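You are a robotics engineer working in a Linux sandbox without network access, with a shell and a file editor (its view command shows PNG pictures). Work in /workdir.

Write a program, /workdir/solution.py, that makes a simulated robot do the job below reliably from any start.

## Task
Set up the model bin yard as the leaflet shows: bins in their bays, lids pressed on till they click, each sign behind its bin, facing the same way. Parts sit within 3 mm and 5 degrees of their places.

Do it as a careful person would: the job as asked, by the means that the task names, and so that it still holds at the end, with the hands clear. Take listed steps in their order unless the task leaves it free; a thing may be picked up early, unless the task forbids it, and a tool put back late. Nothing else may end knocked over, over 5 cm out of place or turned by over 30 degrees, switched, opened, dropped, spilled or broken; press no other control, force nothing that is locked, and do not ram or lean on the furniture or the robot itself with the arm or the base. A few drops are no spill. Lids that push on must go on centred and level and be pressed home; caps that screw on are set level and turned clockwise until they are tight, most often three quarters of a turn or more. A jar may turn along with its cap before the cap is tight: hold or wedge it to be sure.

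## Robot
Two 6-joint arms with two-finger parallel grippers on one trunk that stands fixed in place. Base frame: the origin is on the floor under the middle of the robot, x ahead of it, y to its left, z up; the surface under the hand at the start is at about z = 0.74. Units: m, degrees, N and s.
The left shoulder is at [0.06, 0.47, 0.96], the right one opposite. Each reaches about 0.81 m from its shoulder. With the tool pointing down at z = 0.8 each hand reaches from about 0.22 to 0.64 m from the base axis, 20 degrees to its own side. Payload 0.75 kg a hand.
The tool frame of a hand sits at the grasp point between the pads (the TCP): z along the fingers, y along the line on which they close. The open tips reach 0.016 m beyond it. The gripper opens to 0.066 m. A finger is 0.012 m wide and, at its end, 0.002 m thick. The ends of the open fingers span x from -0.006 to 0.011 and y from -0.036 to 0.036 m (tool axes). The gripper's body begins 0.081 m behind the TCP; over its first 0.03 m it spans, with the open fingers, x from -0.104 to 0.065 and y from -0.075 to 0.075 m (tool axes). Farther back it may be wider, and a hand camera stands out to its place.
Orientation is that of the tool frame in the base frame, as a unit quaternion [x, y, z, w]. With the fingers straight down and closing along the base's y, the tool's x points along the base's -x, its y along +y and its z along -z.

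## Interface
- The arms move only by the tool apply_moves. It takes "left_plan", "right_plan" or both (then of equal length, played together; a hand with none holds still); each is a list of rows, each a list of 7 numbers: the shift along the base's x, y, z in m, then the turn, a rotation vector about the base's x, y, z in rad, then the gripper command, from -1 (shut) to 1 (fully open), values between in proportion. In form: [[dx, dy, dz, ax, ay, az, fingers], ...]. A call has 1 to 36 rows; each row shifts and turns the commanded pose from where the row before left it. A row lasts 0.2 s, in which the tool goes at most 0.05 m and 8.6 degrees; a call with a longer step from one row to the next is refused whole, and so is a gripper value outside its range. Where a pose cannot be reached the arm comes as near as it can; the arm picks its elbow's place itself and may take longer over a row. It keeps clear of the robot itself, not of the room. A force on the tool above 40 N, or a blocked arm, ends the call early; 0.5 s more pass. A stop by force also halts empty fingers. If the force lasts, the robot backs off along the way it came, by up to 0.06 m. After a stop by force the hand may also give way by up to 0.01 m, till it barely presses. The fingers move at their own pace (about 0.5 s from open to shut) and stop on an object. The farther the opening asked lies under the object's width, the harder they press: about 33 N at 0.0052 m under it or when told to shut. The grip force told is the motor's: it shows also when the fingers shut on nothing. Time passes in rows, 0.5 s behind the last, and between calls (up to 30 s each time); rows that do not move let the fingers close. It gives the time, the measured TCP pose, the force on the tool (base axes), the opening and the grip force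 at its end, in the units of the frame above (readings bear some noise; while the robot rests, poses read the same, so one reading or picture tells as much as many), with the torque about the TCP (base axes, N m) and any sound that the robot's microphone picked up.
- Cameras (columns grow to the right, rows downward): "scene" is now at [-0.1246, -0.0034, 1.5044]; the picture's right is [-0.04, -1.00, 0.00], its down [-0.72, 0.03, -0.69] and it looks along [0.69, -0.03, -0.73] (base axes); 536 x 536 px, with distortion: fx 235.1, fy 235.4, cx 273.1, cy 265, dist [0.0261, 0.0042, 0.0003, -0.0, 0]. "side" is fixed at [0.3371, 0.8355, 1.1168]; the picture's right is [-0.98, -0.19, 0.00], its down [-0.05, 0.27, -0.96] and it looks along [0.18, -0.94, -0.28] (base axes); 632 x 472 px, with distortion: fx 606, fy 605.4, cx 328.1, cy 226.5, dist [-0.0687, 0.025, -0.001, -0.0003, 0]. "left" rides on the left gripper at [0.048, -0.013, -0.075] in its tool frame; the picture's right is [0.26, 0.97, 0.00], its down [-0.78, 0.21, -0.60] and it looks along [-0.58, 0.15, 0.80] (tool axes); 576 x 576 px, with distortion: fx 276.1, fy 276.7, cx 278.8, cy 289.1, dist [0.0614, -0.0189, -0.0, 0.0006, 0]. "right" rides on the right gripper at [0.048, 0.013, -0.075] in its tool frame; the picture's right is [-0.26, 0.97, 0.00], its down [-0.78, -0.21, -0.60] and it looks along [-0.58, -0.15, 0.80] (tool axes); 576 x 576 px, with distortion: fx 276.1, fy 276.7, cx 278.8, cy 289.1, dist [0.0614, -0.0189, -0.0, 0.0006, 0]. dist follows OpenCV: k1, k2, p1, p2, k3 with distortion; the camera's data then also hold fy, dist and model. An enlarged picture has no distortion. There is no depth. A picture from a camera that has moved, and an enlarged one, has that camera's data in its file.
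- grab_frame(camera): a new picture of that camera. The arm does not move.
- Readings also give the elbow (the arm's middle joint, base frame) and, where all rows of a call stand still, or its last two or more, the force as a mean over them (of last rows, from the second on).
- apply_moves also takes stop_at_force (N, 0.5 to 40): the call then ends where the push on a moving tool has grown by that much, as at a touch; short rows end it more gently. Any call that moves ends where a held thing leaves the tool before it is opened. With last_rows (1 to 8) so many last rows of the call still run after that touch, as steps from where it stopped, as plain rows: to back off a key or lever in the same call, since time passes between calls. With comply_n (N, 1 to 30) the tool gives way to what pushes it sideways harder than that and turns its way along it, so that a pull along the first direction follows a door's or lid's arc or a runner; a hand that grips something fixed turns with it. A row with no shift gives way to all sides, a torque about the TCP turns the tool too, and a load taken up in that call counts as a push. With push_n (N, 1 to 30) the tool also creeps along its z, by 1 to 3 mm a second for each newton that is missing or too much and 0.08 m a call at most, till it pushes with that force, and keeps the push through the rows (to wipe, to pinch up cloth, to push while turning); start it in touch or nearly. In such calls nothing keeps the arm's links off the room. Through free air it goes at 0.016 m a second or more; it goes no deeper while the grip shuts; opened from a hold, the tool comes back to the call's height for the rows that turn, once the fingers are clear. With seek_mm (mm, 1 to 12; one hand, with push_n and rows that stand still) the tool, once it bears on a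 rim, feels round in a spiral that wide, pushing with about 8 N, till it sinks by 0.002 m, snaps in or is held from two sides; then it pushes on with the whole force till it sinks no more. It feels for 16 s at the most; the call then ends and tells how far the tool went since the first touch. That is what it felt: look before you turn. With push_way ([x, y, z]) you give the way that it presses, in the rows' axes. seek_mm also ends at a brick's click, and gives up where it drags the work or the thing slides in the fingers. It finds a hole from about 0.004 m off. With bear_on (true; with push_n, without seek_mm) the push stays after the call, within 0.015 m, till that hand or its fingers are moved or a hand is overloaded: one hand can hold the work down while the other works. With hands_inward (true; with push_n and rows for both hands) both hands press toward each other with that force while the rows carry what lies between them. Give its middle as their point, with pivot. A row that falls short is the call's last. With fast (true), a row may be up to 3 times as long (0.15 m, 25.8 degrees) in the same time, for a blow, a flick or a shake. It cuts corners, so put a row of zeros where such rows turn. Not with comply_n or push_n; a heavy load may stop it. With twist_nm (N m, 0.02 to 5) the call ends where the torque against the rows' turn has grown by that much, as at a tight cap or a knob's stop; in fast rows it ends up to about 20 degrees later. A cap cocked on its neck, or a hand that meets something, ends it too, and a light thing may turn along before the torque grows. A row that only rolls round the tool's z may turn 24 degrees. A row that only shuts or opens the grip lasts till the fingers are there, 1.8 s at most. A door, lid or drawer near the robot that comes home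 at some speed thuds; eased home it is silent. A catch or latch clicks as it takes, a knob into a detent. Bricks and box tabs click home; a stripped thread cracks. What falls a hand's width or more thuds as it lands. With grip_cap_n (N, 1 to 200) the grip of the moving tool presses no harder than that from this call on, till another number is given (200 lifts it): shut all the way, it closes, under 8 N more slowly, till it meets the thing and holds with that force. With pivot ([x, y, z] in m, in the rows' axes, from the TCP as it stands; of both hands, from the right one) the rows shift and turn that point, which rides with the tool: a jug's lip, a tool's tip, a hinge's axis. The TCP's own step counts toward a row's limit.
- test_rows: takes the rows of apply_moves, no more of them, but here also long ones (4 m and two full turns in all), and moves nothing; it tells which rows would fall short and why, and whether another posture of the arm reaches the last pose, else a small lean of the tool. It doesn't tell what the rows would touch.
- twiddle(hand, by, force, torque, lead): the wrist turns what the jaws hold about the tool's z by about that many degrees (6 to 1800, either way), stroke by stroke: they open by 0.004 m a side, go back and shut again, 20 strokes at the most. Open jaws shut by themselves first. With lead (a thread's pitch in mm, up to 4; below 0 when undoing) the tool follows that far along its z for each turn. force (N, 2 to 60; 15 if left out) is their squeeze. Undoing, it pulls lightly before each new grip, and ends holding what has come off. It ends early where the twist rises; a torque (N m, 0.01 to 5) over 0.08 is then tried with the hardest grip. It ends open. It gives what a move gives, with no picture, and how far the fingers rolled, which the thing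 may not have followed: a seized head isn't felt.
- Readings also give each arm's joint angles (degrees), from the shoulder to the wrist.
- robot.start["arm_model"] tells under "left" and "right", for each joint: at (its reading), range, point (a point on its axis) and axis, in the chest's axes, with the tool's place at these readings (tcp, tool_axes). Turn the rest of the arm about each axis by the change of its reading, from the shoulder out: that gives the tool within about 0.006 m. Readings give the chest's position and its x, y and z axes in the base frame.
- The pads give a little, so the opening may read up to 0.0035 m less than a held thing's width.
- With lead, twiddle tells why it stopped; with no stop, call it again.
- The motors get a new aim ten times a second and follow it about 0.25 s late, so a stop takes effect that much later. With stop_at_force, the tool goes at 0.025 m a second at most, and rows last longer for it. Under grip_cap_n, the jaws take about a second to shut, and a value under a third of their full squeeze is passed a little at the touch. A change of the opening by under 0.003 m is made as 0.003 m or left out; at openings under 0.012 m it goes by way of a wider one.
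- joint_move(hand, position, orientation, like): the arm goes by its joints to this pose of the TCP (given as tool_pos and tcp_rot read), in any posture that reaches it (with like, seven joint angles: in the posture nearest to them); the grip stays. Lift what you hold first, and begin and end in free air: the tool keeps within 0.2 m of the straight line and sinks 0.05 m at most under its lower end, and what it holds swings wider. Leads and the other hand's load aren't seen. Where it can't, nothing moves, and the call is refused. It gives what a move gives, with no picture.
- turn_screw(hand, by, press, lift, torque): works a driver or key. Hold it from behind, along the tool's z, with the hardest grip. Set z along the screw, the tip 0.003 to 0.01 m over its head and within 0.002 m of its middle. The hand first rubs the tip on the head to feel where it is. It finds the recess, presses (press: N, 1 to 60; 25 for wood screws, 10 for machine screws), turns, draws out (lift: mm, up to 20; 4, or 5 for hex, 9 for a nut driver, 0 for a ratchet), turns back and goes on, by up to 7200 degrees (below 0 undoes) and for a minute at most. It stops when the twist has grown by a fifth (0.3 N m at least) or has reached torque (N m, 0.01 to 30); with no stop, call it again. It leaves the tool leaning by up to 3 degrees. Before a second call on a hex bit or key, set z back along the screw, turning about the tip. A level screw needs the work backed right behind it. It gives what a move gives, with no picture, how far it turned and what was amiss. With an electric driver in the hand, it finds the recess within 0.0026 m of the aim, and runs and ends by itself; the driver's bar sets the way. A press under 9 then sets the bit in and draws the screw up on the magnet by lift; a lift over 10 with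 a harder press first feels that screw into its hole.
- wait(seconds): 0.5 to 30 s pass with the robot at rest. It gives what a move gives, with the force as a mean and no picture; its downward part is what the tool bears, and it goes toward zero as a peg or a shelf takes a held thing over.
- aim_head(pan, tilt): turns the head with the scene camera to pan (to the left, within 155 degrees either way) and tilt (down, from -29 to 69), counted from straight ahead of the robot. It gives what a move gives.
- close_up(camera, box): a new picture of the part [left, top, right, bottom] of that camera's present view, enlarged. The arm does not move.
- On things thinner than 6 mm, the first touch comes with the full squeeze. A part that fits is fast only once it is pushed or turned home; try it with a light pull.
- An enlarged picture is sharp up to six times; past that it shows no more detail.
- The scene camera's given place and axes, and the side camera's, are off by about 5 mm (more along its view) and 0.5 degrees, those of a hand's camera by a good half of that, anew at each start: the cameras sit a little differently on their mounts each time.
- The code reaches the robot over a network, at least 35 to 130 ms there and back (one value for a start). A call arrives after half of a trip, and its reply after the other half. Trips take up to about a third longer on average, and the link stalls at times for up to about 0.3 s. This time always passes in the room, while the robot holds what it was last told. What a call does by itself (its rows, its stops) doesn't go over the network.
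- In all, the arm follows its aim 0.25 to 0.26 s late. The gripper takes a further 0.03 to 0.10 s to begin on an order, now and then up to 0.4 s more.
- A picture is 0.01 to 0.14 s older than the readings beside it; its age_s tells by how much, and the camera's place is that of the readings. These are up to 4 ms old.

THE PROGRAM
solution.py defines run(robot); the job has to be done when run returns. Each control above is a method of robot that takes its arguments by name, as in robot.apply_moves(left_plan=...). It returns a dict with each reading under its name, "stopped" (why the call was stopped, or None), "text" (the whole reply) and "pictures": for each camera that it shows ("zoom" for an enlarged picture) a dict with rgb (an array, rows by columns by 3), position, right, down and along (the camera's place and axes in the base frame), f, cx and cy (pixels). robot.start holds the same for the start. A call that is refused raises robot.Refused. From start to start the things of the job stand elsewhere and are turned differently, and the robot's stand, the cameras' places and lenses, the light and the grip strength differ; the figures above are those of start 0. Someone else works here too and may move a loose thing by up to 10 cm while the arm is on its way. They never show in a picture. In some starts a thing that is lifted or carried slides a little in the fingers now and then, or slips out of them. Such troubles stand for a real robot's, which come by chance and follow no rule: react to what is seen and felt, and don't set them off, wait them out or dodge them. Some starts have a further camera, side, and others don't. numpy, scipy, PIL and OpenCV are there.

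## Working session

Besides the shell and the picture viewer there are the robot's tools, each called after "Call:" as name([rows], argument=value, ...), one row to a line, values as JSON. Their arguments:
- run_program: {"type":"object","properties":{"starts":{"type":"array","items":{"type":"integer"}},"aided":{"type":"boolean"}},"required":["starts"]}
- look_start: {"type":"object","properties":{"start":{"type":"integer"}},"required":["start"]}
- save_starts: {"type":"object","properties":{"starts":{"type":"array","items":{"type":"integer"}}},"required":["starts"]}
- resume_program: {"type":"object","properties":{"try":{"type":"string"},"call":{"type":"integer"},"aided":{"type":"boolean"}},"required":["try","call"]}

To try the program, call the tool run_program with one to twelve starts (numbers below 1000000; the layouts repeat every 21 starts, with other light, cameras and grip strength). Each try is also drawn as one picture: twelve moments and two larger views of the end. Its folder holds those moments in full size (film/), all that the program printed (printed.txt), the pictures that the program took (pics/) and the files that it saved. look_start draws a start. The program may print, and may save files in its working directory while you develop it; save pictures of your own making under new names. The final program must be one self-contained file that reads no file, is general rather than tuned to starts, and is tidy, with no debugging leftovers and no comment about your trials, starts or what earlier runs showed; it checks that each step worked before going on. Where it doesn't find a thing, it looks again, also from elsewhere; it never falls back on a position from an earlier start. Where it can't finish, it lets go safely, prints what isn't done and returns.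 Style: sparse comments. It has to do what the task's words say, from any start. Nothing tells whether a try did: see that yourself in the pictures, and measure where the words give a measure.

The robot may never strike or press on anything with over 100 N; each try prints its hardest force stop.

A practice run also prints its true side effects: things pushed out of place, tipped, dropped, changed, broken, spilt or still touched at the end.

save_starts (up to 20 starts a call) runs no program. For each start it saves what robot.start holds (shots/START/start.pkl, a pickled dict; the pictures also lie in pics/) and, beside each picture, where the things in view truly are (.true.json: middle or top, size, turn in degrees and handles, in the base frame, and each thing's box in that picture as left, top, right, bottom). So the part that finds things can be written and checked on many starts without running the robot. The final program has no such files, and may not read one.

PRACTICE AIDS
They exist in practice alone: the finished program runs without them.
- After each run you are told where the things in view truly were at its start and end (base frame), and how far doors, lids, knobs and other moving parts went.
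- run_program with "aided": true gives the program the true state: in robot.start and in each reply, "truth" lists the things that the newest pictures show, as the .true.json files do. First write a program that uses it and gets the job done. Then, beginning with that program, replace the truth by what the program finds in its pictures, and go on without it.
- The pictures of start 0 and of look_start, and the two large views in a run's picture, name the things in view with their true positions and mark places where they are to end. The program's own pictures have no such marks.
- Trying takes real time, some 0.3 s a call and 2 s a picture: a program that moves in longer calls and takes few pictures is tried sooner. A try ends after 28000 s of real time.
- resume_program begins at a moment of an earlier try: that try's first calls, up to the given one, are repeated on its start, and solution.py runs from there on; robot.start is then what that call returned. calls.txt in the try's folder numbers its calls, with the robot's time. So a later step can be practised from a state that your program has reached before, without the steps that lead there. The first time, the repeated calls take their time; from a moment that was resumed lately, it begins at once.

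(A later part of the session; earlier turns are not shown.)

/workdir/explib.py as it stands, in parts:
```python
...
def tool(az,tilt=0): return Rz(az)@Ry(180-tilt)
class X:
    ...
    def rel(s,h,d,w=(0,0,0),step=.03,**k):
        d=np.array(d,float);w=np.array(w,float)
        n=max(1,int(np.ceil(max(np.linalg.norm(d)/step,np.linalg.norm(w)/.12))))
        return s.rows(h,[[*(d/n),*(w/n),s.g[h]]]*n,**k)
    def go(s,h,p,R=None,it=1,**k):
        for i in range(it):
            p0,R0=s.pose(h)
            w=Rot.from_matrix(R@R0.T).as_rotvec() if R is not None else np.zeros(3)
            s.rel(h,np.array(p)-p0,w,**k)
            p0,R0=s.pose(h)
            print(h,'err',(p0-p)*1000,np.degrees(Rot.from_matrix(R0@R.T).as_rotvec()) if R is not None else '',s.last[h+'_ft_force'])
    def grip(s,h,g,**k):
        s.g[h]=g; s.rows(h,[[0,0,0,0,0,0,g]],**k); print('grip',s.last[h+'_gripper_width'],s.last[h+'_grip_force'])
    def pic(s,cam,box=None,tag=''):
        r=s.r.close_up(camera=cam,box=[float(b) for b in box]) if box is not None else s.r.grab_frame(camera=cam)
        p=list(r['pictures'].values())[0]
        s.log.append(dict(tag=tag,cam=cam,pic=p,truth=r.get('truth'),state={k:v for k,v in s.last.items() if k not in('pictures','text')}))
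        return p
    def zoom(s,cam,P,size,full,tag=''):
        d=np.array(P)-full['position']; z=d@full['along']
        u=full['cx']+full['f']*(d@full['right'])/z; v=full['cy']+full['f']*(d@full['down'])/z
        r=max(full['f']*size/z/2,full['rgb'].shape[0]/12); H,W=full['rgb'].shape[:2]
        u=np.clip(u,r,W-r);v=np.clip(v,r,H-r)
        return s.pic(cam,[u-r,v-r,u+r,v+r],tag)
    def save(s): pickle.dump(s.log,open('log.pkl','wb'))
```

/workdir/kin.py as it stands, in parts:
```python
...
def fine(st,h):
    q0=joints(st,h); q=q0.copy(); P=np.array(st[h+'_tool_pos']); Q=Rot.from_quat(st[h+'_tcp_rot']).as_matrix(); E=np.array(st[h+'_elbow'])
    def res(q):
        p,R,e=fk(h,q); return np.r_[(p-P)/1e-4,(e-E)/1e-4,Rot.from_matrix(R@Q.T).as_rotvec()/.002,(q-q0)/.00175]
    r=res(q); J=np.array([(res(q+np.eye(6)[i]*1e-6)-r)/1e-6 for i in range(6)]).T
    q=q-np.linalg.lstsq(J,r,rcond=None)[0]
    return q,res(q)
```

Call:
run_program(starts=[1,8])

```text
start 1: the program ran to its end; ended at 359 s after 382 calls; force stops 0; side effects: none; picture: runs/007_start1/film.png
truly, at the start (base frame, m): bin yard base middle [0.558, -0.085, 0.76], turned -87.0 degrees; blue model bin middle [0.634, 0.297, 0.786], turned 83.0 degrees; apple core sign middle [0.69, -0.352, 0.815], turned -90.0 degrees; yellow model bin middle [0.542, 0.297, 0.786], turned -176.0 degrees; cracked cup sign middle [0.63, -0.452, 0.815], turned -90.0 degrees; red model bin middle [0.64, 0.184, 0.786], turned -1.0 degrees; light bulb sign middle [0.63, -0.352, 0.815], turned -90.0 degrees; green model bin middle [0.525, 0.204, 0.786], turned 110.0 degrees; bottle sign middle [0.69, -0.452, 0.815], turned -90.0 degrees; blue bin lid middle [0.469, -0.452, 0.76], turned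 -120.0 degrees; yellow bin lid middle [0.573, -0.452, 0.76], turned -90.0 degrees; red bin lid middle [0.486, -0.352, 0.76], turned -90.0 degrees; green bin lid middle [0.56, -0.371, 0.76], turned -17.0 degrees; green two-by-four brick middle [0.451, 0.65, 0.752], turned 91.0 degrees; blue two-by-two brick middle [0.511, 0.633, 0.752], turned -92.0 degrees; lid and sign board middle [0.585, -0.402, 0.755], turned -90.0 degrees
truly, at the end (base frame, m): bin yard base middle [0.558, -0.085, 0.76], turned -87.0 degrees; blue model bin middle [0.634, 0.297, 0.786], turned 83.0 degrees; apple core sign middle [0.69, -0.352, 0.815], turned -90.0 degrees; yellow model bin middle [0.542, 0.297, 0.786], turned -176.0 degrees; cracked cup sign middle [0.63, -0.452, 0.815], turned -90.0 degrees; red model bin middle [0.64, 0.184, 0.786], turned -1.0 degrees; light bulb sign middle [0.63, -0.352, 0.815], turned -90.0 degrees; green model bin middle [0.525, 0.204, 0.786], turned 110.0 degrees; bottle sign middle [0.69, -0.452, 0.815], turned -90.0 degrees; blue bin lid middle [0.469, -0.452, 0.76], turned -120.0 degrees; yellow bin lid middle [0.573, -0.452, 0.76], turned -90.0 degrees; red bin lid middle [0.486, -0.352, 0.76], turned -90.0 degrees; green bin lid middle [0.56, -0.371, 0.76], turned -17.0 degrees; lid and sign board middle [0.585, -0.402, 0.755], turned -90.0 degrees; model bin board middle [0.591, 0.241, 0.744], turned -96.0 degrees

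start 8: the program ran to its end; ended at 336 s after 382 calls; force stops 0; side effects: none; picture: runs/007_start8/film.png
truly, at the start (base frame, m): bin yard base middle [0.529, -0.143, 0.76], turned 20.0 degrees; blue model bin middle [0.648, 0.252, 0.786], turned 118.0 degrees; apple core sign middle [0.69, -0.352, 0.815], turned -90.0 degrees; yellow model bin middle [0.562, 0.257, 0.786], turned 156.0 degrees; cracked cup sign middle [0.63, -0.452, 0.815], turned -90.0 degrees; red model bin middle [0.656, 0.135, 0.786], turned 16.0 degrees; light bulb sign middle [0.63, -0.352, 0.815], turned -90.0 degrees; green model bin middle [0.538, 0.128, 0.786], turned -108.0 degrees; bottle sign middle [0.69, -0.452, 0.815], turned -90.0 degrees; blue bin lid middle [0.486, -0.452, 0.76], turned -90.0 degrees; yellow bin lid middle [0.573, -0.452, 0.76], turned -90.0 degrees; red bin lid middle [0.486, -0.352, 0.76], turned -90.0 degrees; green bin lid middle [0.565, -0.361, 0.76], turned -2.0 degrees; green two-by-four brick middle [0.451, 0.65, 0.752], turned 91.0 degrees; blue two-by-two brick middle [0.511, 0.633, 0.752], turned -92.0 degrees; black two-by-four building plate middle [0.583, 0.619, 0.745], turned -89.0 degrees
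truly, at the end (base frame, m): bin yard base middle [0.529, -0.143, 0.76], turned 20.0 degrees; blue model bin middle [0.648, 0.252, 0.786], turned 118.0 degrees; apple core sign middle [0.69, -0.352, 0.815], turned -90.0 degrees; yellow model bin middle [0.562, 0.257, 0.786], turned 156.0 degrees; cracked cup sign middle [0.63, -0.452, 0.815], turned -90.0 degrees; red model bin middle [0.656, 0.135, 0.786], turned 16.0 degrees; light bulb sign middle [0.63, -0.352, 0.815], turned -90.0 degrees; green model bin middle [0.538, 0.128, 0.786], turned -108.0 degrees; bottle sign middle [0.69, -0.452, 0.815], turned -90.0 degrees; blue bin lid middle [0.486, -0.452, 0.76], turned -90.0 degrees; yellow bin lid middle [0.573, -0.452, 0.76], turned -90.0 degrees; red bin lid middle [0.486, -0.352, 0.76], turned -90.0 degrees; green bin lid middle [0.565, -0.361, 0.76], turned -2.0 degrees; lid and sign board middle [0.585, -0.402, 0.755], turned -90.0 degrees; model bin board middle [0.596, 0.176, 0.744], turned -98.0 degrees
```

```bash
cd /workdir; cat > /tmp/a.py <<'E'
import sys; sys.path.insert(0,'/workdir')
import pickle,glob,numpy as np,kin
from scipy.spatial.transform import Rotation as Rot
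np.set_printoptions(precision=2,suppress=True,linewidth=200)
def load(f):
    out={}
    for h,rows,st in pickle.load(open(f,'rb')):
        q,r=kin.fine(st,h)
        if rows is None: p,R,_=kin.fk(h,q); out[h]=[]; n=0
        else:
            n=len(rows)
            for r_ in rows: p=p+r_[:3]; R=Rot.from_rotvec(r_[3:6]).as_matrix()@R
        qc=kin.ik(h,p,R,q)
        tau=kin.jac(h,q).T@np.r_[st[h+'_ft_force'],st[h+'_ft_torque']]
        out[h].append((np.degrees(qc),np.degrees(q),tau,n,np.abs(r).max(),st['t']))
    return out
if __name__=='__main__':
    o=load(sorted(glob.glob('runs/*/fr.pkl'))[0])['right']
    q0=o[1][1]
    for i,(qc,q,tau,n,r,t) in enumerate(o[:66]): print(i,n,qc-q0,q-q0,tau,'%.1f'%r,t)
E
python3 /tmp/a.py
```

```text
0 0 [-32.91 -15.75  -9.5    0.36  25.57 -33.37] [-32.91 -15.75  -9.5    0.36  25.57 -33.37] [-0.19  0.33  0.29 -0.11 -0.01  0.01] 4.1 0.0
1 20 [-0.01  0.38 -0.57  0.39 -0.33 -0.35] [0. 0. 0. 0. 0. 0.] [ 0.26  0.66  2.46  0.13  1.52 -0.01] 3.6 4.6
2 1 [-0.01  0.38 -0.57  0.39 -0.33 -0.35] [-0.07  0.12 -0.09  0.24 -0.12  0.19] [-0.18  0.08  1.9  -0.03  1.36  0.02] 2.7 5.4
3 1 [-0.01  0.38 -0.57  0.39 -0.33 -0.35] [-0.07  0.12 -0.11  0.21 -0.15  0.19] [-0.4   0.19  2.19 -0.12  1.48  0.02] 2.7 6.3
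4 1 [-0.01  0.38 -0.57  0.39 -0.33 -0.35] [-0.06  0.12 -0.11  0.2  -0.18  0.2 ] [-0.23  0.38  1.99  0.01  1.29  0.05] 2.9 7.1
5 1 [ 0.14  0.38 -0.57  0.39 -0.33 -0.35] [ 0.13  0.21 -0.26  0.06 -0.12  0.37] [-0.2  -0.09  1.51  0.01  1.16  0.04] 2.4 7.9
6 1 [ 0.28  0.38 -0.57  0.39 -0.33 -0.35] [ 0.14  0.23 -0.26  0.07 -0.09  0.27] [0.23 0.79 2.83 0.19 1.42 0.06] 2.7 8.7
7 1 [ 0.43  0.38 -0.57  0.39 -0.33 -0.35] [ 0.4   0.12 -0.11 -0.03 -0.32  0.25] [-0.14  0.35  1.64 -0.01  0.85  0.02] 2.2 9.5
8 1 [ 0.58  0.38 -0.57  0.39 -0.33 -0.35] [ 0.73  0.23 -0.25 -0.33 -0.16  0.42] [-0.07 -0.16  0.25  0.05  0.36  0.05] 3.7 10.4
9 1 [ 0.73  0.39 -0.58  0.39 -0.33 -0.35] [ 0.75  0.23 -0.26 -0.22 -0.36  0.41] [ 0.36 -0.1  -0.01  0.1   0.18  0.01] 3.8 11.2
10 1 [ 0.88  0.39 -0.58  0.39 -0.33 -0.36] [ 0.81  0.29 -0.35 -0.11  0.05  0.41] [-0.31  0.54  2.31 -0.05  1.18  0.03] 4.8 12.0
11 1 [ 0.73  0.39 -0.58  0.39 -0.33 -0.35] [ 0.81  0.29 -0.38 -0.11  0.07  0.41] [-0.32 -0.04  1.17 -0.07  0.8   0.05] 4.7 12.8
12 1 [ 0.58  0.38 -0.57  0.39 -0.33 -0.35] [ 0.79  0.29 -0.36  0.02 -0.14  0.21] [-0.2   0.34  1.1  -0.12  0.71  0.01] 4.7 13.6
13 1 [ 0.43  0.38 -0.57  0.39 -0.33 -0.35] [ 0.67  0.29 -0.34 -0.13 -0.16  0.08] [-0.13 -0.21  0.5  -0.13  0.51 -0.02] 4.6 14.5
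14 1 [ 0.28  0.38 -0.57  0.39 -0.33 -0.35] [ 0.66  0.3  -0.35 -0.13 -0.18  0.08] [ 0.41 -0.13  0.54  0.13  0.5  -0.02] 4.5 15.3
15 1 [ 0.14  0.38 -0.57  0.39 -0.33 -0.35] [ 0.6   0.3  -0.34 -0.23 -0.12  0.18] [0.06 0.11 1.83 0.07 1.03 0.  ] 4.3 16.1
16 1 [-0.01  0.38 -0.57  0.39 -0.33 -0.35] [ 0.3   0.31 -0.4   0.05 -0.06  0.08] [0.01 0.57 2.3  0.08 1.17 0.03] 5.3 16.9
17 1 [-0.16  0.38 -0.57  0.39 -0.33 -0.35] [ 0.22  0.31 -0.43 -0.07 -0.09  0.12] [0.1  0.59 2.42 0.12 1.2  0.04] 5.2 17.7
18 1 [-0.31  0.38 -0.57  0.39 -0.33 -0.35] [-0.11  0.41 -0.57  0.01 -0.02  0.06] [ 0.29  0.    1.31  0.02  1.02 -0.04] 1.6 18.6
19 1 [-0.46  0.38 -0.57  0.39 -0.33 -0.35] [-0.29  0.34 -0.49  0.13 -0.07 -0.05] [ 0.05  0.22  1.23 -0.05  0.87 -0.02] 2.5 19.4
20 1 [-0.61  0.38 -0.57  0.39 -0.33 -0.34] [-0.31  0.34 -0.48  0.13 -0.12 -0.06] [ 0.14 -0.01  0.1  -0.01  0.21 -0.03] 2.5 20.2
21 1 [-0.46  0.38 -0.57  0.39 -0.33 -0.35] [-0.31  0.34 -0.47  0.13 -0.15 -0.06] [ 0.07 -0.02  0.36 -0.07  0.35 -0.01] 2.4 21.2
22 1 [-0.31  0.38 -0.57  0.39 -0.33 -0.35] [-0.31  0.34 -0.47  0.13 -0.15 -0.06] [-0.06 -0.42  0.13 -0.14  0.37 -0.05] 2.4 22.0
23 1 [-0.16  0.38 -0.57  0.39 -0.33 -0.35] [-0.3   0.35 -0.48  0.13 -0.17 -0.06] [ 0.09 -0.66 -0.26 -0.02  0.26 -0.04] 2.4 22.8
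24 1 [-0.01  0.38 -0.57  0.39 -0.33 -0.35] [-0.06  0.43 -0.59  0.07 -0.06 -0.04] [-0.01 -0.09  0.97  0.09  0.55  0.04] 1.5 23.6
25 1 [-0.01  0.53 -0.57  0.39 -0.33 -0.35] [-0.06  0.43 -0.59  0.08 -0.07 -0.04] [0.02 0.13 1.04 0.09 0.5  0.02] 1.4 24.5
26 1 [-0.01  0.68 -0.57  0.39 -0.33 -0.35] [-0.06  0.43 -0.6   0.07 -0.08 -0.04] [-0.    0.35  1.99  0.09  1.14  0.04] 1.2 25.3
27 1 [-0.01  0.83 -0.57  0.39 -0.33 -0.35] [-0.04  0.45 -0.54 -0.07 -0.19  0.22] [ 0.08 -0.05  1.1   0.1   0.63  0.  ] 1.4 26.1
28 1 [-0.01  0.98 -0.57  0.39 -0.33 -0.35] [ 0.12  0.55 -0.48 -0.33 -0.17  0.4 ] [ 0.17 -1.54 -0.5   0.14  0.44  0.03] 1.4 26.9
29 1 [-0.01  1.13 -0.58  0.39 -0.32 -0.35] [ 0.18  0.55 -0.49 -0.29 -0.3   0.47] [ 0.32 -1.14 -0.89  0.22  0.02  0.01] 1.0 27.7
30 1 [-0.01  1.28 -0.58  0.39 -0.32 -0.35] [ 0.22  0.87 -0.4  -0.34 -0.33  0.51] [-0.23  0.01  1.15 -0.08  0.64  0.  ] 2.3 28.6
31 1 [-0.01  1.13 -0.58  0.39 -0.32 -0.35] [ 0.23  0.87 -0.4  -0.36 -0.02  0.51] [ 0.08  0.27  1.83  0.03  0.98 -0.01] 2.2 29.4
32 1 [-0.01  0.98 -0.57  0.39 -0.33 -0.35] [ 0.22  0.87 -0.4  -0.18 -0.11  0.52] [-0.07 -0.15  0.68 -0.1   0.65 -0.04] 2.3 30.2
33 1 [-0.01  0.83 -0.57  0.39 -0.33 -0.35] [ 0.23  0.87 -0.41 -0.15 -0.14  0.52] [ 0.3  -0.21  0.29  0.02  0.31 -0.07] 2.2 31.0
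34 1 [-0.01  0.68 -0.57  0.39 -0.33 -0.35] [ 0.22  0.87 -0.42 -0.24 -0.29  0.32] [ 0.21 -0.11 -0.46  0.19 -0.12  0.05] 2.3 31.8
35 1 [-0.01  0.53 -0.57  0.39 -0.33 -0.35] [ 0.23  0.87 -0.42 -0.25 -0.3   0.28] [-0.62  0.41  0.59 -0.2   0.15  0.03] 2.1 32.6
36 1 [-0.01  0.38 -0.57  0.39 -0.33 -0.35] [ 0.22  0.87 -0.44 -0.27 -0.28  0.28] [-0.09  0.63 -0.14  0.02 -0.35  0.02] 2.2 33.5
37 1 [-0.01  0.23 -0.57  0.39 -0.33 -0.35] [ 0.23  0.86 -0.45 -0.28 -0.27  0.39] [ 0.05  0.06 -1.12  0.14 -0.86  0.06] 1.9 34.3
38 1 [-0.01  0.08 -0.57  0.39 -0.33 -0.35] [ 0.24  0.86 -0.47 -0.26 -0.26  0.49] [ 0.15  0.39 -1.25 -0.04 -0.87 -0.04] 1.8 35.1
39 1 [-0.01 -0.07 -0.57  0.39 -0.33 -0.35] [ 0.23  0.86 -0.48 -0.24 -0.25  0.38] [ 0.18  0.79 -1.01 -0.01 -1.04 -0.04] 1.7 36.0
40 1 [-0.01 -0.21 -0.57  0.39 -0.33 -0.35] [ 0.23  0.85 -0.49 -0.24 -0.23  0.38] [ 0.29  1.05 -0.92  0.01 -1.09 -0.04] 1.5 36.8
41 1 [-0.01 -0.07 -0.57  0.39 -0.33 -0.35] [ 0.24  0.85 -0.5  -0.22 -0.25  0.38] [-0.06  0.97 -0.71 -0.13 -0.92 -0.02] 1.4 37.6
42 1 [-0.01  0.08 -0.57  0.39 -0.33 -0.35] [ 0.24  0.85 -0.51 -0.22 -0.23  0.38] [ 0.43  0.7  -0.69  0.07 -0.69 -0.06] 1.3 38.4
43 1 [-0.01  0.23 -0.57  0.39 -0.33 -0.35] [ 0.25  0.85 -0.52 -0.24 -0.29  0.39] [ 0.21 -0.08 -1.58  0.02 -0.9  -0.01] 1.0 39.2
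44 1 [-0.01  0.38 -0.57  0.39 -0.33 -0.35] [ 0.24  0.85 -0.52 -0.26 -0.29  0.39] [ 0.06 -0.14 -1.13  0.15 -0.64  0.05] 1.2 40.1
45 1 [-0.01  0.38 -0.42  0.39 -0.33 -0.35] [ 0.23  0.85 -0.5  -0.26 -0.4   0.39] [-0.04 -0.34 -1.96  0.05 -1.04  0.03] 1.2 40.9
46 1 [-0.01  0.38 -0.27  0.39 -0.33 -0.35] [ 0.23  0.84 -0.37 -0.25 -0.16  0.38] [ 0.01  0.19 -0.1   0.04 -0.28  0.  ] 1.1 41.7
47 1 [-0.01  0.38 -0.12  0.39 -0.33 -0.35] [ 0.23  0.84 -0.37 -0.25 -0.16  0.38] [ 0.11  0.02 -0.94  0.06 -0.63 -0.01] 1.1 42.5
48 1 [-0.01  0.38  0.03  0.39 -0.33 -0.35] [ 0.23  0.84  0.15 -0.25 -0.35  0.38] [-0.34 -0.12 -1.84 -0.16 -1.05 -0.01] 1.1 43.3
49 1 [-0.01  0.38  0.18  0.39 -0.33 -0.35] [ 0.23  0.84  0.15 -0.25 -0.35  0.38] [-0.21 -0.33 -1.98 -0.01 -1.03  0.06] 1.1 44.1
50 1 [-0.01  0.38  0.33  0.39 -0.33 -0.35] [ 0.23  0.83  0.16 -0.25 -0.07  0.38] [ 0.25  0.27  0.23  0.16 -0.13  0.02] 1.3 45.0
51 1 [-0.01  0.38  0.18  0.39 -0.33 -0.35] [ 0.23  0.83  0.15 -0.27  0.09  0.38] [-0.37  0.42  0.07 -0.08 -0.03  0.02] 1.4 45.9
52 1 [-0.01  0.38  0.03  0.39 -0.33 -0.35] [ 0.24  0.83  0.15 -0.32 -0.01  0.4 ] [-0.05  0.7   0.1   0.06 -0.1   0.05] 1.1 46.7
53 1 [-0.01  0.38 -0.12  0.39 -0.33 -0.35] [ 0.25  0.83  0.13 -0.32  0.    0.46] [-0.19  0.95  1.38 -0.02  0.38  0.02] 1.1 47.5
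54 1 [-0.01  0.38 -0.27  0.39 -0.33 -0.35] [ 0.23  0.83  0.11 -0.27 -0.17  0.5 ] [-0.09  0.65  0.85 -0.16  0.43 -0.05] 1.4 48.3
55 1 [-0.01  0.38 -0.42  0.39 -0.33 -0.35] [ 0.22  0.83 -0.11 -0.27 -0.24  0.38] [ 0.07  0.75  1.58 -0.05  0.56 -0.04] 1.5 49.2
56 1 [-0.01  0.38 -0.57  0.39 -0.33 -0.35] [ 0.23  0.84 -0.2  -0.29 -0.07  0.39] [ 0.23  1.19  1.75  0.01  0.54 -0.05] 1.2 50.0
57 1 [-0.01  0.38 -0.72  0.39 -0.33 -0.35] [ 0.28  0.7  -0.15 -0.34 -0.21  0.26] [ 0.07  0.62  1.13 -0.08  0.57 -0.03] 5.5 50.8
58 1 [-0.01  0.38 -0.87  0.39 -0.33 -0.35] [ 0.29  0.7  -0.53 -0.32 -0.24  0.26] [ 0.02  1.17  1.87 -0.05  0.66 -0.02] 5.3 51.7
59 1 [-0.01  0.38 -1.02  0.39 -0.33 -0.35] [ 0.31  0.71 -0.72 -0.36 -0.21  0.33] [-0.03  0.58  1.82  0.03  0.85  0.01] 5.2 52.5
60 1 [-0.01  0.39 -1.17  0.39 -0.34 -0.35] [ 0.31  0.7  -0.76 -0.39 -0.2   0.34] [-0.07  1.14  1.85  0.05  0.66  0.02] 5.1 53.3
61 1 [-0.01  0.38 -1.02  0.39 -0.33 -0.35] [ 0.31  0.7  -0.78 -0.39 -0.2   0.34] [-0.14  0.71  1.34  0.02  0.51  0.02] 5.1 54.1
62 1 [-0.01  0.38 -0.87  0.39 -0.33 -0.35] [ 0.18  0.65 -0.73 -0.15 -0.29  0.23] [ 0.26 -0.33 -1.39  0.18 -0.66  0.03] 3.6 54.9
63 1 [-0.01  0.38 -0.72  0.39 -0.33 -0.35] [ 0.19  0.66 -0.7  -0.15 -0.47  0.23] [-0.02 -0.46 -2.08  0.15 -1.07  0.07] 3.5 55.8
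64 1 [-0.01  0.38 -0.57  0.39 -0.33 -0.35] [ 0.19  0.64 -0.56 -0.15 -0.34  0.23] [ 0.03 -0.06 -0.68  0.09 -0.57  0.04] 3.8 56.6
65 1 [-0.01  0.38 -0.56  0.69 -0.33 -0.35] [ 0.19  0.64 -0.56 -0.02 -0.33  0.26] [ 0.36 -0.66 -1.74  0.04 -0.82 -0.04] 3.8 57.4
```

```bash
cd /workdir; cp /tmp/a.py frload.py; cat > /tmp/b.py <<'E'
import sys; sys.path.insert(0,'/workdir')
from frload import *
from PIL import Image, ImageDraw
fs=sorted(glob.glob('runs/*/fr.pkl'))
W=Image.new('RGB',(1800,1200),'white'); D=ImageDraw.Draw(W); r=0
for f in fs:
    for h,o in load(f).items():
        qc=np.array([a[0] for a in o]); q=np.array([a[1] for a in o])
        for j in range(6):
            dq=np.diff(q[:,j])[124:]; e=(qc-q)[125:,j]
            cx,cy=150+300*j,150+300*r
            D.line([cx-140,cy,cx+140,cy],fill='gray');D.line([cx,cy-140,cx,cy+140],fill='gray')
            for t in(-1,-.5,.5,1): D.line([cx-5,cy-t*100,cx+5,cy-t*100],fill='gray');D.line([cx+t*60,cy-5,cx+t*60,cy+5],fill='gray')
            for a,b,n in zip(dq,e,[x[3] for x in o[125:]]): D.ellipse([cx+a*60-2,cy-b*100-2,cx+a*60+2,cy-b*100+2],fill={1:'red',2:'blue',4:'green'}[n])
        r+=1
W.save('/tmp/m.png')
E
python3 /tmp/b.py
```

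```text
(no output)
```

View /tmp/m.png

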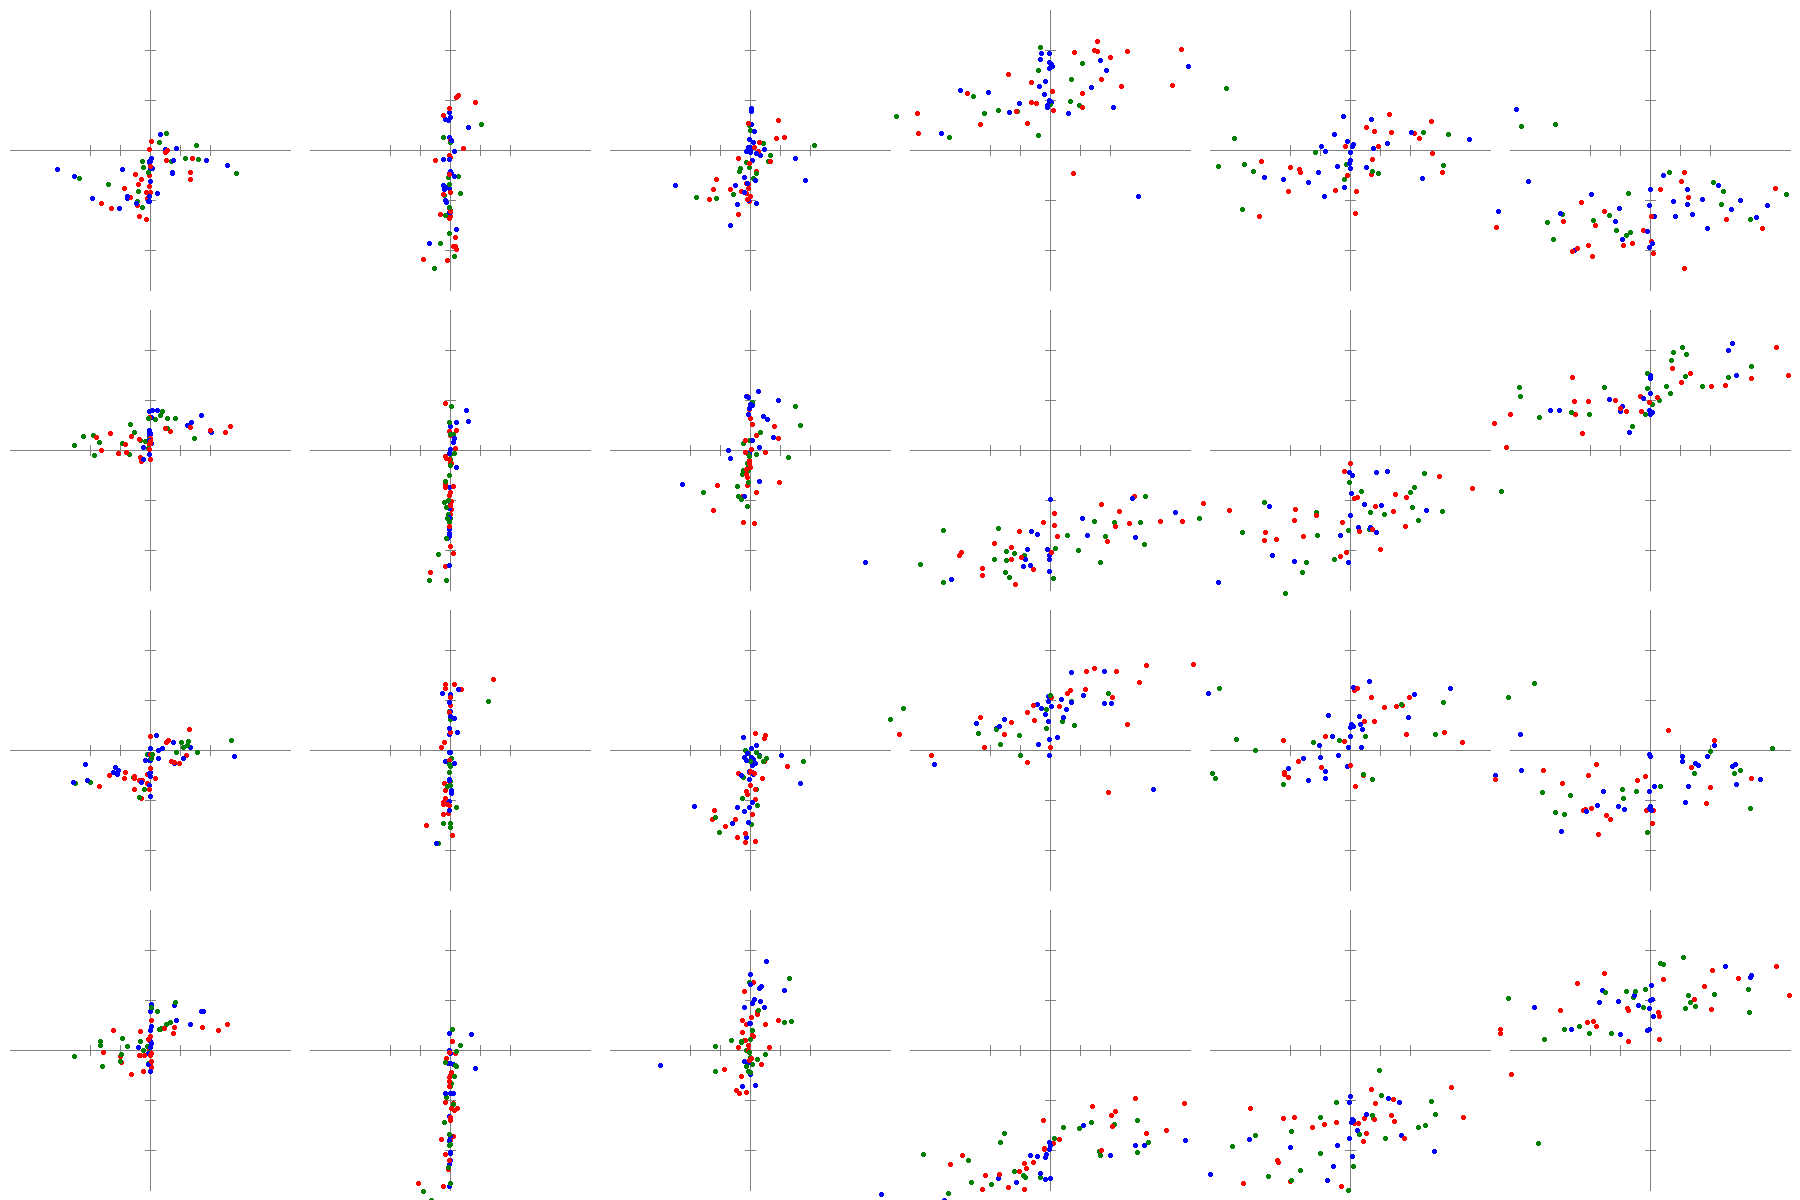

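```bash
cd /workdir; cat > /tmp/b.py <<'E'
import sys; sys.path.insert(0,'/workdir')
from frload import *
f=sorted(glob.glob('runs/*/fr.pkl'))[1]
L=[l for l in pickle.load(open(f,'rb')) if l[0]=='left']
c=np.zeros(6); p0=np.array(L[1][2]['left_tool_pos']); j0=np.array(L[1][2]['left_joint angles'])
for i,(h,rows,st) in enumerate(L[2:48]):
    c+=rows.sum(0)[:6]
    q,r=kin.fine(st,h)
    print(i,c[:3]*1000,(st[h+'_tool_pos']-p0)*1000,(st[h+'_joint angles']-j0)[[0,1,3,4,5,6]],r[:6].round(0),st[h+'_elbow'])
E
python3 /tmp/b.py
```

```text
0 [0. 0. 0.] [ 0.2 -0.3  0. ] [ 0.   0.1 -0.1  0.   0.   0. ] [ 0. -0. -0.  1. -1.  3.] [0.1701, 0.3329, 1.21]
1 [0. 0. 0.] [ 0.3 -0.4  0. ] [ 0.   0.1 -0.2  0.   0.   0. ] [ 0. -0. -0.  1. -2.  3.] [0.1701, 0.3329, 1.21]
2 [0. 0. 0.] [ 0.3 -0.4 -0.1] [ 0.   0.1 -0.2  0.   0.   0.1] [ 0. -0. -0.  1. -2.  3.] [0.1701, 0.3329, 1.21]
3 [0.9  0.73 0.  ] [ 0.4 -0.7 -0.6] [ 0.1  0.3 -0.4  0.   0.1  0.1] [-1. -1.  0.  2.  2. -0.] [0.1701, 0.3318, 1.2099]
4 [1.81 1.46 0.  ] [ 1.3 -0.3 -0.5] [ 0.1  0.3 -0.4 -0.3  0.1  0.7] [-1. -1.  0.  2.  2. -0.] [0.1701, 0.3318, 1.2099]
5 [2.71 2.19 0.  ] [ 1.4 -0.4 -0.5] [ 0.1  0.3 -0.4 -0.3  0.1  0.7] [-1. -1.  0.  3.  2. -1.] [0.1701, 0.3318, 1.2099]
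6 [3.61 2.92 0.  ] [ 1.8 -0.2 -0.4] [ 0.   0.3 -0.4 -0.3  0.1  0.6] [ 0. -0. -0. -1.  2. -2.] [0.171, 0.3319, 1.2099]
7 [4.51 3.66 0.  ] [ 3.8  1.7 -1. ] [-0.3  0.5 -0.6 -0.3  0.4  0.6] [-0. -1. -0.  2.  1.  2.] [0.1719, 0.3319, 1.2089]
8 [5.42 4.39 0.  ] [ 4.5  2.2 -0.8] [-0.4  0.5 -0.7 -0.3  0.4  0.6] [-0. -0.  0.  3. -3.  4.] [0.172, 0.3328, 1.2089]
9 [4.51 3.66 0.  ] [ 4.6  2.2 -0.9] [-0.4  0.5 -0.7 -0.3  0.4  0.6] [-0. -0.  1.  3. -2.  4.] [0.172, 0.3328, 1.2089]
10 [3.61 2.92 0.  ] [ 4.7  2.1 -0.9] [-0.4  0.6 -0.7 -0.3  0.4  0.6] [-1. -1. -0.  3.  2.  2.] [0.1721, 0.3319, 1.2088]
11 [2.71 2.19 0.  ] [ 4.3  1.7 -0.9] [-0.4  0.6 -0.7 -0.2  0.4  0.2] [-1. -1. -0.  3.  1.  2.] [0.1721, 0.3319, 1.2088]
12 [1.81 1.46 0.  ] [ 3.8  1.2 -0.9] [-0.4  0.6 -0.7 -0.1  0.4  0.2] [-0. -1. -0.  2.  1.  2.] [0.1721, 0.3319, 1.2088]
13 [0.9  0.73 0.  ] [ 3.4  0.8 -0.9] [-0.3  0.6 -0.7 -0.1  0.4  0.2] [-0. -0. -0.  1. -0.  2.] [0.1721, 0.3319, 1.2088]
14 [-0.  0.  0.] [ 0.4 -1.6 -1. ] [ 0.3  0.6 -0.7 -0.4  0.4  0.5] [ 0. -0. -0. -1. -0.  0.] [0.1709, 0.3309, 1.209]
15 [-0.9  -0.73  0.  ] [ 0.5 -1.6 -1. ] [ 0.3  0.6 -0.8 -0.4  0.4  0.5] [ 0.  0.  0. -0. -1. -0.] [0.1709, 0.3309, 1.209]
16 [-1.81 -1.46  0.  ] [-0.6 -2.8 -0.9] [ 0.5  0.6 -0.8 -0.4  0.4  0.7] [-0.  0.  1.  2. -3.  2.] [0.17, 0.3309, 1.209]
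17 [-2.71 -2.19  0.  ] [-0.9 -3.2 -0.9] [ 0.5  0.6 -0.8 -0.3  0.4  0.3] [-1. -0.  0.  2.  1. -1.] [0.17, 0.3301, 1.209]
18 [-3.61 -2.92  0.  ] [-1.2 -3.4 -0.9] [ 0.6  0.6 -0.8 -0.3  0.4  0.3] [-0. -0.  0.  1.  1. -0.] [0.17, 0.3301, 1.209]
19 [-2.71 -2.19  0.  ] [-1.2 -3.5 -0.9] [ 0.6  0.6 -0.8 -0.3  0.4  0.3] [-0. -0.  0.  1.  1. -1.] [0.17, 0.3301, 1.209]
20 [-1.81 -1.46  0.  ] [-1.2 -3.6 -0.9] [ 0.6  0.6 -0.8 -0.3  0.4  0.2] [-0. -0.  0.  1.  0. -1.] [0.17, 0.3301, 1.209]
21 [-0.9  -0.73  0.  ] [-1.  -3.5 -0.9] [ 0.6  0.6 -0.8 -0.3  0.4  0.1] [-0. -0.  0.  1.  1. -1.] [0.17, 0.3301, 1.209]
22 [-0.  0.  0.] [ 0.3 -2.7 -1. ] [ 0.3  0.7 -0.8 -0.3  0.4  0.5] [ 1.  1.  1. -1. -3.  1.] [0.171, 0.3312, 1.2089]
23 [-0.13  0.16 -1.16] [ 0.7 -2.5 -1. ] [ 0.3  0.7 -0.9 -0.4  0.4  0.6] [ 1.  1.  1. -1. -4.  1.] [0.171, 0.3312, 1.2089]
24 [-0.26  0.33 -2.32] [ 0.5 -2.3 -2. ] [ 0.3  0.8 -0.9 -0.4  0.4  0.6] [-0. -0.  0.  3. -1.  3.] [0.1709, 0.33, 1.208]
25 [-0.4   0.49 -3.49] [ 0.5 -2.3 -2.4] [ 0.3  0.8 -0.9 -0.4  0.4  0.6] [-0. -0.  1.  3. -2.  3.] [0.1709, 0.33, 1.208]
26 [-0.53  0.66 -4.65] [ 0.5 -2.3 -4. ] [ 0.3  1.1 -0.9 -0.4  0.3  0.6] [ 0. -0. -0.  1. -2.  4.] [0.1719, 0.3292, 1.207]
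27 [-0.66  0.82 -5.81] [ 0.5 -2.3 -4.2] [ 0.4  1.1 -0.9 -0.4  0.3  0.6] [ 0. -0. -0.  1. -3.  4.] [0.1719, 0.3292, 1.207]
28 [-0.79  0.98 -6.97] [ 0.3 -2.7 -6.1] [ 0.4  1.3 -0.9 -0.3  0.1  0.5] [-1. -0.  1.  3.  1. -1.] [0.1719, 0.3281, 1.207]
29 [-0.66  0.82 -5.81] [ 0.2 -2.8 -6.2] [ 0.3  1.4 -0.9 -0.2  0.1  0.5] [ 0. -0. -0. -2.  2. -4.] [0.1729, 0.3279, 1.207]
30 [-0.53  0.66 -4.65] [-0.3 -2.  -6.3] [ 0.4  1.4 -0.9 -0.2  0.4  0.5] [ 0. -0.  0. -2.  2. -4.] [0.1729, 0.3279, 1.207]
31 [-0.4   0.49 -3.49] [-0.4 -2.  -6.3] [ 0.3  1.4 -0.9 -0.2  0.4  0.5] [ 0. -0.  0. -2.  2. -4.] [0.1729, 0.3279, 1.207]
32 [-0.26  0.33 -2.32] [-0.3 -2.  -6.4] [ 0.3  1.4 -0.9 -0.2  0.4  0.5] [ 0. -0.  0. -1.  2. -4.] [0.1729, 0.3279, 1.207]
33 [-0.13  0.16 -1.16] [-0.3 -2.1 -6.3] [ 0.4  1.4 -0.9 -0.2  0.4  0.5] [ 1. -1. -1.  1. -2.  4.] [0.1729, 0.328, 1.2059]
34 [-0.  0.  0.] [-0.5 -1.8 -6.2] [ 0.3  1.4 -0.9 -0.2  0.5  0.5] [ 1. -0. -1.  1. -1.  4.] [0.1729, 0.328, 1.2059]
35 [ 0.13 -0.16  1.16] [-0.1 -2.3 -6.1] [ 0.3  1.4 -0.9 -0.2  0.3  0.5] [ 0.  0. -0. -2.  2. -4.] [0.173, 0.328, 1.207]
36 [ 0.26 -0.33  2.32] [-0.1 -2.4 -6. ] [ 0.3  1.4 -0.9 -0.2  0.3  0.5] [ 0. -0. -0. -2.  2. -4.] [0.173, 0.328, 1.207]
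37 [ 0.4  -0.49  3.49] [-0.3 -2.1 -5.8] [ 0.4  1.3 -1.  -0.2  0.5  0.5] [ 0. -0.  0. -2.  2. -4.] [0.173, 0.328, 1.207]
38 [ 0.53 -0.66  4.65] [-0.6 -2.  -5.6] [ 0.4  1.3 -1.  -0.2  0.6  0.5] [-1. -1.  1.  3.  3. -2.] [0.1719, 0.3278, 1.207]
39 [ 0.4  -0.49  3.49] [-0.5 -2.1 -5.4] [ 0.4  1.3 -1.  -0.2  0.6  0.5] [-1. -1.  0.  3.  3. -2.] [0.1719, 0.3278, 1.207]
40 [ 0.26 -0.33  2.32] [-0.4 -2.1 -5.2] [ 0.3  1.3 -1.  -0.2  0.6  0.5] [-1. -1.  0.  3.  3. -2.] [0.1719, 0.3278, 1.207]
41 [ 0.13 -0.16  1.16] [-0.2 -2.4 -5.1] [ 0.3  1.3 -1.  -0.2  0.5  0.5] [-0.  1.  1.  1. -2.  1.] [0.1722, 0.3289, 1.207]
42 [-0.  0.  0.] [ 0.2 -2.8 -5.1] [ 0.3  1.3 -1.  -0.2  0.3  0.5] [-0.  0.  1.  1. -2.  1.] [0.1722, 0.3289, 1.207]
43 [-0.54  0.67 -0.7 ] [ 0.2 -2.7 -5.1] [ 0.3  1.3 -1.  -0.3  0.3  0.5] [ 0.  0.  1.  1. -2.  1.] [0.1722, 0.3289, 1.207]
44 [-1.09  1.35 -1.4 ] [-0.2 -2.1 -5.8] [ 0.3  1.2 -0.8 -0.3  0.3  0.5] [-0.  0.  1.  1. -2.  1.] [0.1722, 0.3289, 1.207]
45 [-1.63  2.02 -2.1 ] [-0.9 -1.1 -7. ] [ 0.3  1.2 -0.5 -0.3  0.1  0.5] [-0.  0.  0.  1. -2.  1.] [0.1722, 0.3289, 1.207]
```

```bash
cd /workdir; sed -i 's|(e-E)/1e-4|(e-E)/1e-3|' kin.py; cat > /tmp/b.py <<'E'
import sys; sys.path.insert(0,'/workdir')
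from frload import *
from PIL import Image, ImageDraw
fs=sorted(glob.glob('runs/*/fr.pkl'))
W=Image.new('RGB',(1800,1200),'white'); D=ImageDraw.Draw(W); r=0
for f in fs:
    for h,o in load(f).items():
        qc=np.array([a[0] for a in o]); q=np.array([a[1] for a in o]); print(max(a[4] for a in o))
        for j in range(6):
            m=(qc-q)[4:,j].mean()
            y0=150+300*r
            if j==0: pass
            k=slice(5+20*j-1,5+20*j+20)
        # time series of single joint sweeps
        for j in range(6):
            x=np.arange(124)*14+30
            if r in (0,3):
                y0=100+200*j
                if r==0 or True:
                    col=('red','blue')[r==3]
                    xx=x/2+(900 if r==3 else 0)
                    D.line([(a,y0-70*(b-qc[1,j])) for a,b in zip(xx,qc[1:125,j])],fill='gray')
                    D.line([(a,y0-70*(b-qc[1,j])) for a,b in zip(xx,q[1:125,j])],fill=col)
        r+=1
W.save('/tmp/m.png')
E
python3 /tmp/b.py
```

```text
1.5189664012783484
1.2890340482940894
1.4376062232252755
1.4479042769177346
```

View /tmp/m.png

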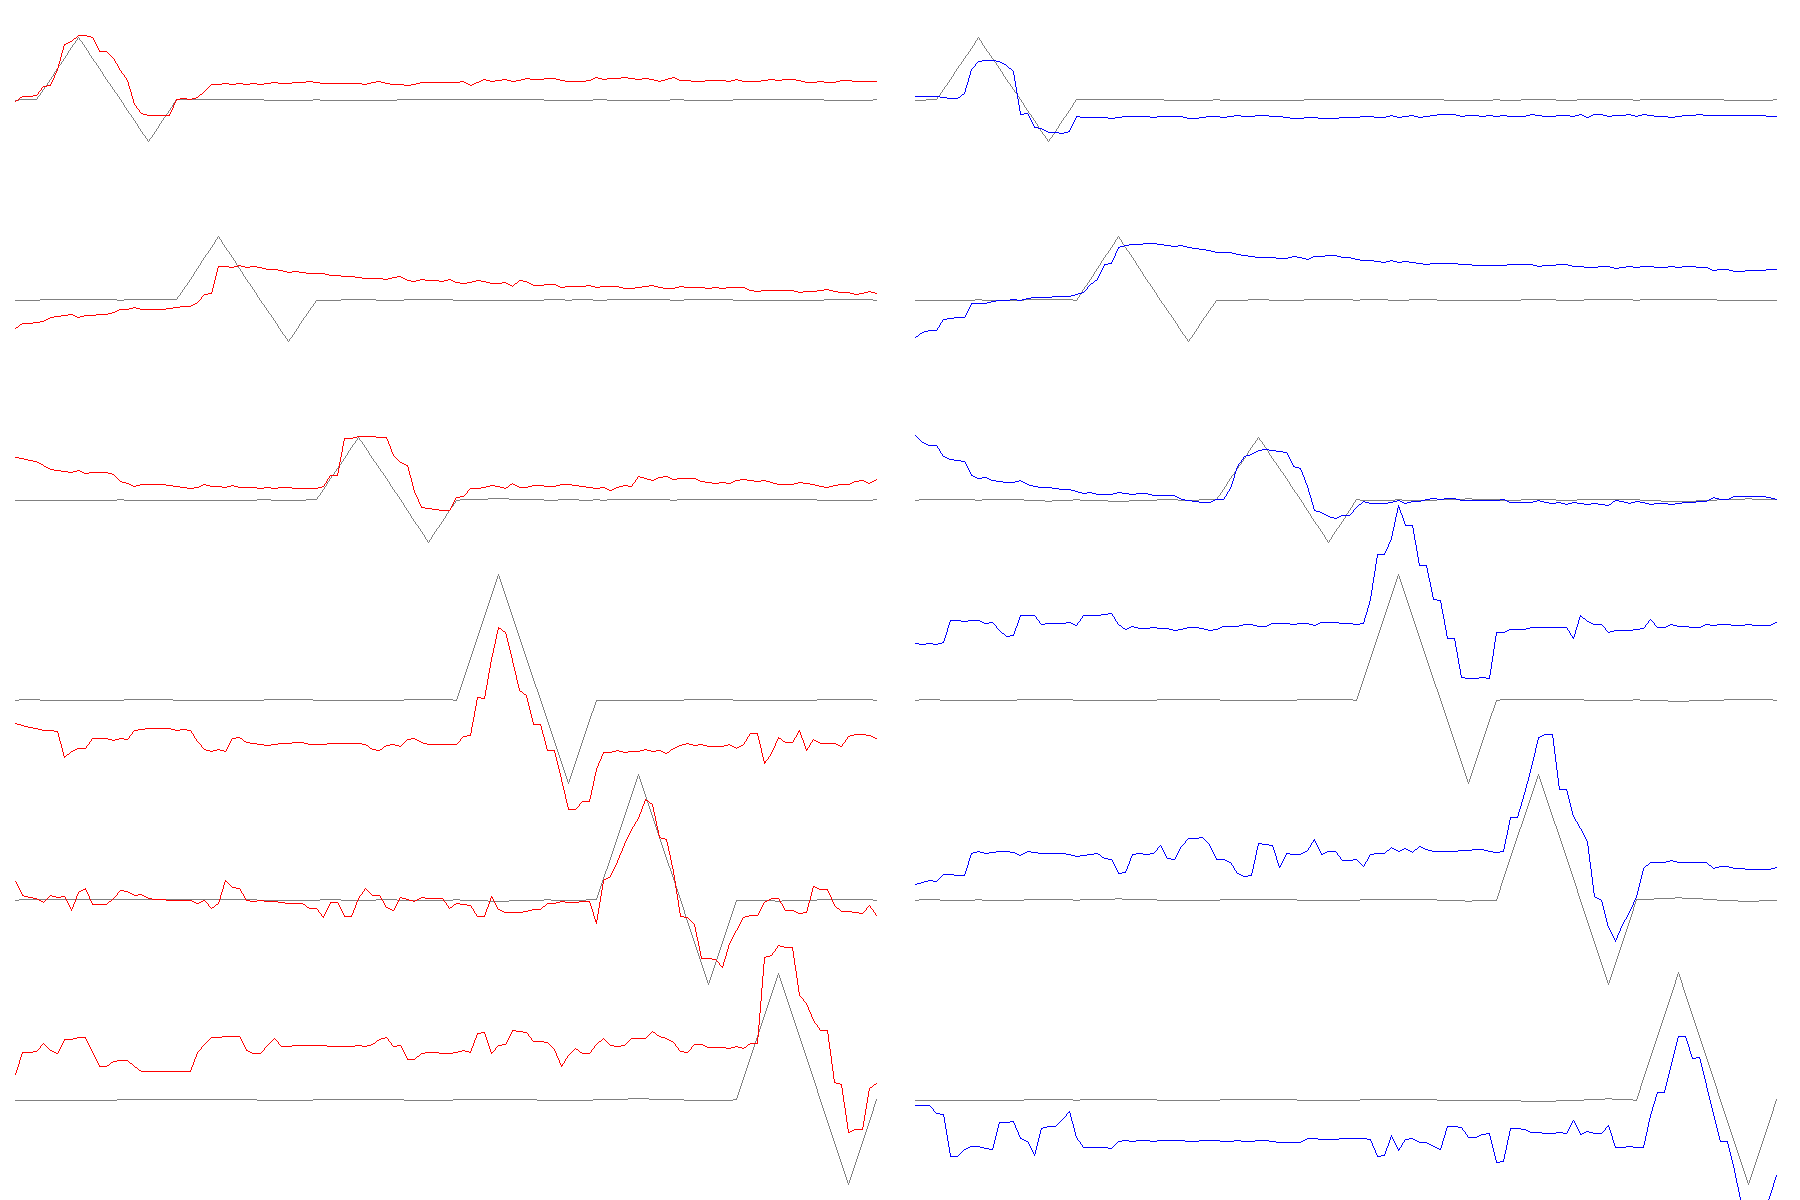

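```bash
cd /workdir; cat > solution.py <<'E'
import sys; sys.path.insert(0,'/workdir')
from explib import *
def run(robot):
    x=X(robot); P=robot.start['pictures']
    x.go('left',[.33,.3,.95],tool(0,-15),it=1)
    x.go('right',[.33,-.3,.95],tool(0,-15),it=1)
    for h in ('left','right'):
        for g in (1,.5,0,-.5,-1,1):
            x.grip(h,g); x.rel(h,[0,0,0]); x.pic(h,tag='finger')
    x.go('left',[.33,.16,.90],tool(-80,54),it=2)
    h='right'; b=np.array([.486,-.352,.76])
    x.go(h,[b[0],b[1],.82],tool(0),it=2)
    x.go(h,[b[0],b[1],.779],tool(0),it=2)
    x.grip(h,-1,grip_cap_n=30)
    x.pic(h,tag='heldlid')
    x.rel(h,[0,0,.12])
    for z,az,t in((.92,0,0),(.92,90,0),(.99,45,0),(.95,80,50)):
        x.go(h,[.36,.02,z],tool(az,t),it=2)
        f=x.pic('left',tag='heldlid'); x.zoom('left',[.36,.02,z-.02],.09,f,'heldlid')
    x.go(h,[.35,-.2,.9],tool(0,0),it=1)
    x.go(h,[.35,-.2,.775],tool(0,0),it=2)
    x.grip(h,1); x.rel(h,[0,0,.15])
    x.go(h,[.61,-.452,.92],tool(0,15),it=2)
    x.go(h,[.63,-.452,.865],tool(0,15),it=2)
    x.grip(h,-1,grip_cap_n=30)
    x.rel(h,[0,0,.06],step=.01)
    x.go(h,[.4,-.3,1.0],tool(0,15),it=1)
    for z,az in((.97,0),(.97,90),(.97,-80)):
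        x.go(h,[.36,.0,z],tool(az,15),it=2)
        f=x.pic('left',tag='heldsign'); x.zoom('left',[.36,.0,z-.05],.16,f,'heldsign'); x.zoom('left',[.36,.0,z-.1],.05,f,'heldsign')
    x.go(h,[.36,-.25,.97],tool(0,0),it=1)
    h='left'
    x.go(h,[.40,.10,.90],tool(-20,0),it=1)
    x.go(h,[.50,.07,.85],tool(-40,10),it=1)
    f=x.pic(h,tag='base'); x.zoom(h,[.555,.035,.755],.09,f,'base');x.zoom(h,[.61,.035,.78],.04,f,'base')
    x.go(h,[.54,.10,.86],tool(-80,10),it=1)
    f=x.pic(h,tag='base'); x.zoom(h,[.555,.035,.755],.09,f,'base');x.zoom(h,[.61,.035,.78],.04,f,'base')
    x.go(h,[.54,.10,.95],tool(-80,0),it=1)
    b=np.array([.542,.297,.786])
    x.go(h,[b[0],b[1]+.003,.88],tool(-86),it=2)
    x.go(h,[b[0],b[1]+.003,.815],tool(-86),it=2)
    x.grip(h,-1,grip_cap_n=20)
    x.go(h,[b[0],b[1],.95],tool(-86),it=1)
    x.go('right',[.33,-.18,.92],tool(80,54),it=2)
    for z,az in((.96,-90),(.96,0),(.96,90),(1.05,45)):
        x.go(h,[.36,.02,z],tool(az,0),it=2)
        f=x.pic('right',tag='heldbin'); x.zoom('right',[.36,.02,z-.03],.11,f,'heldbin')
    x.save()
E
```

```text
(no output)
```

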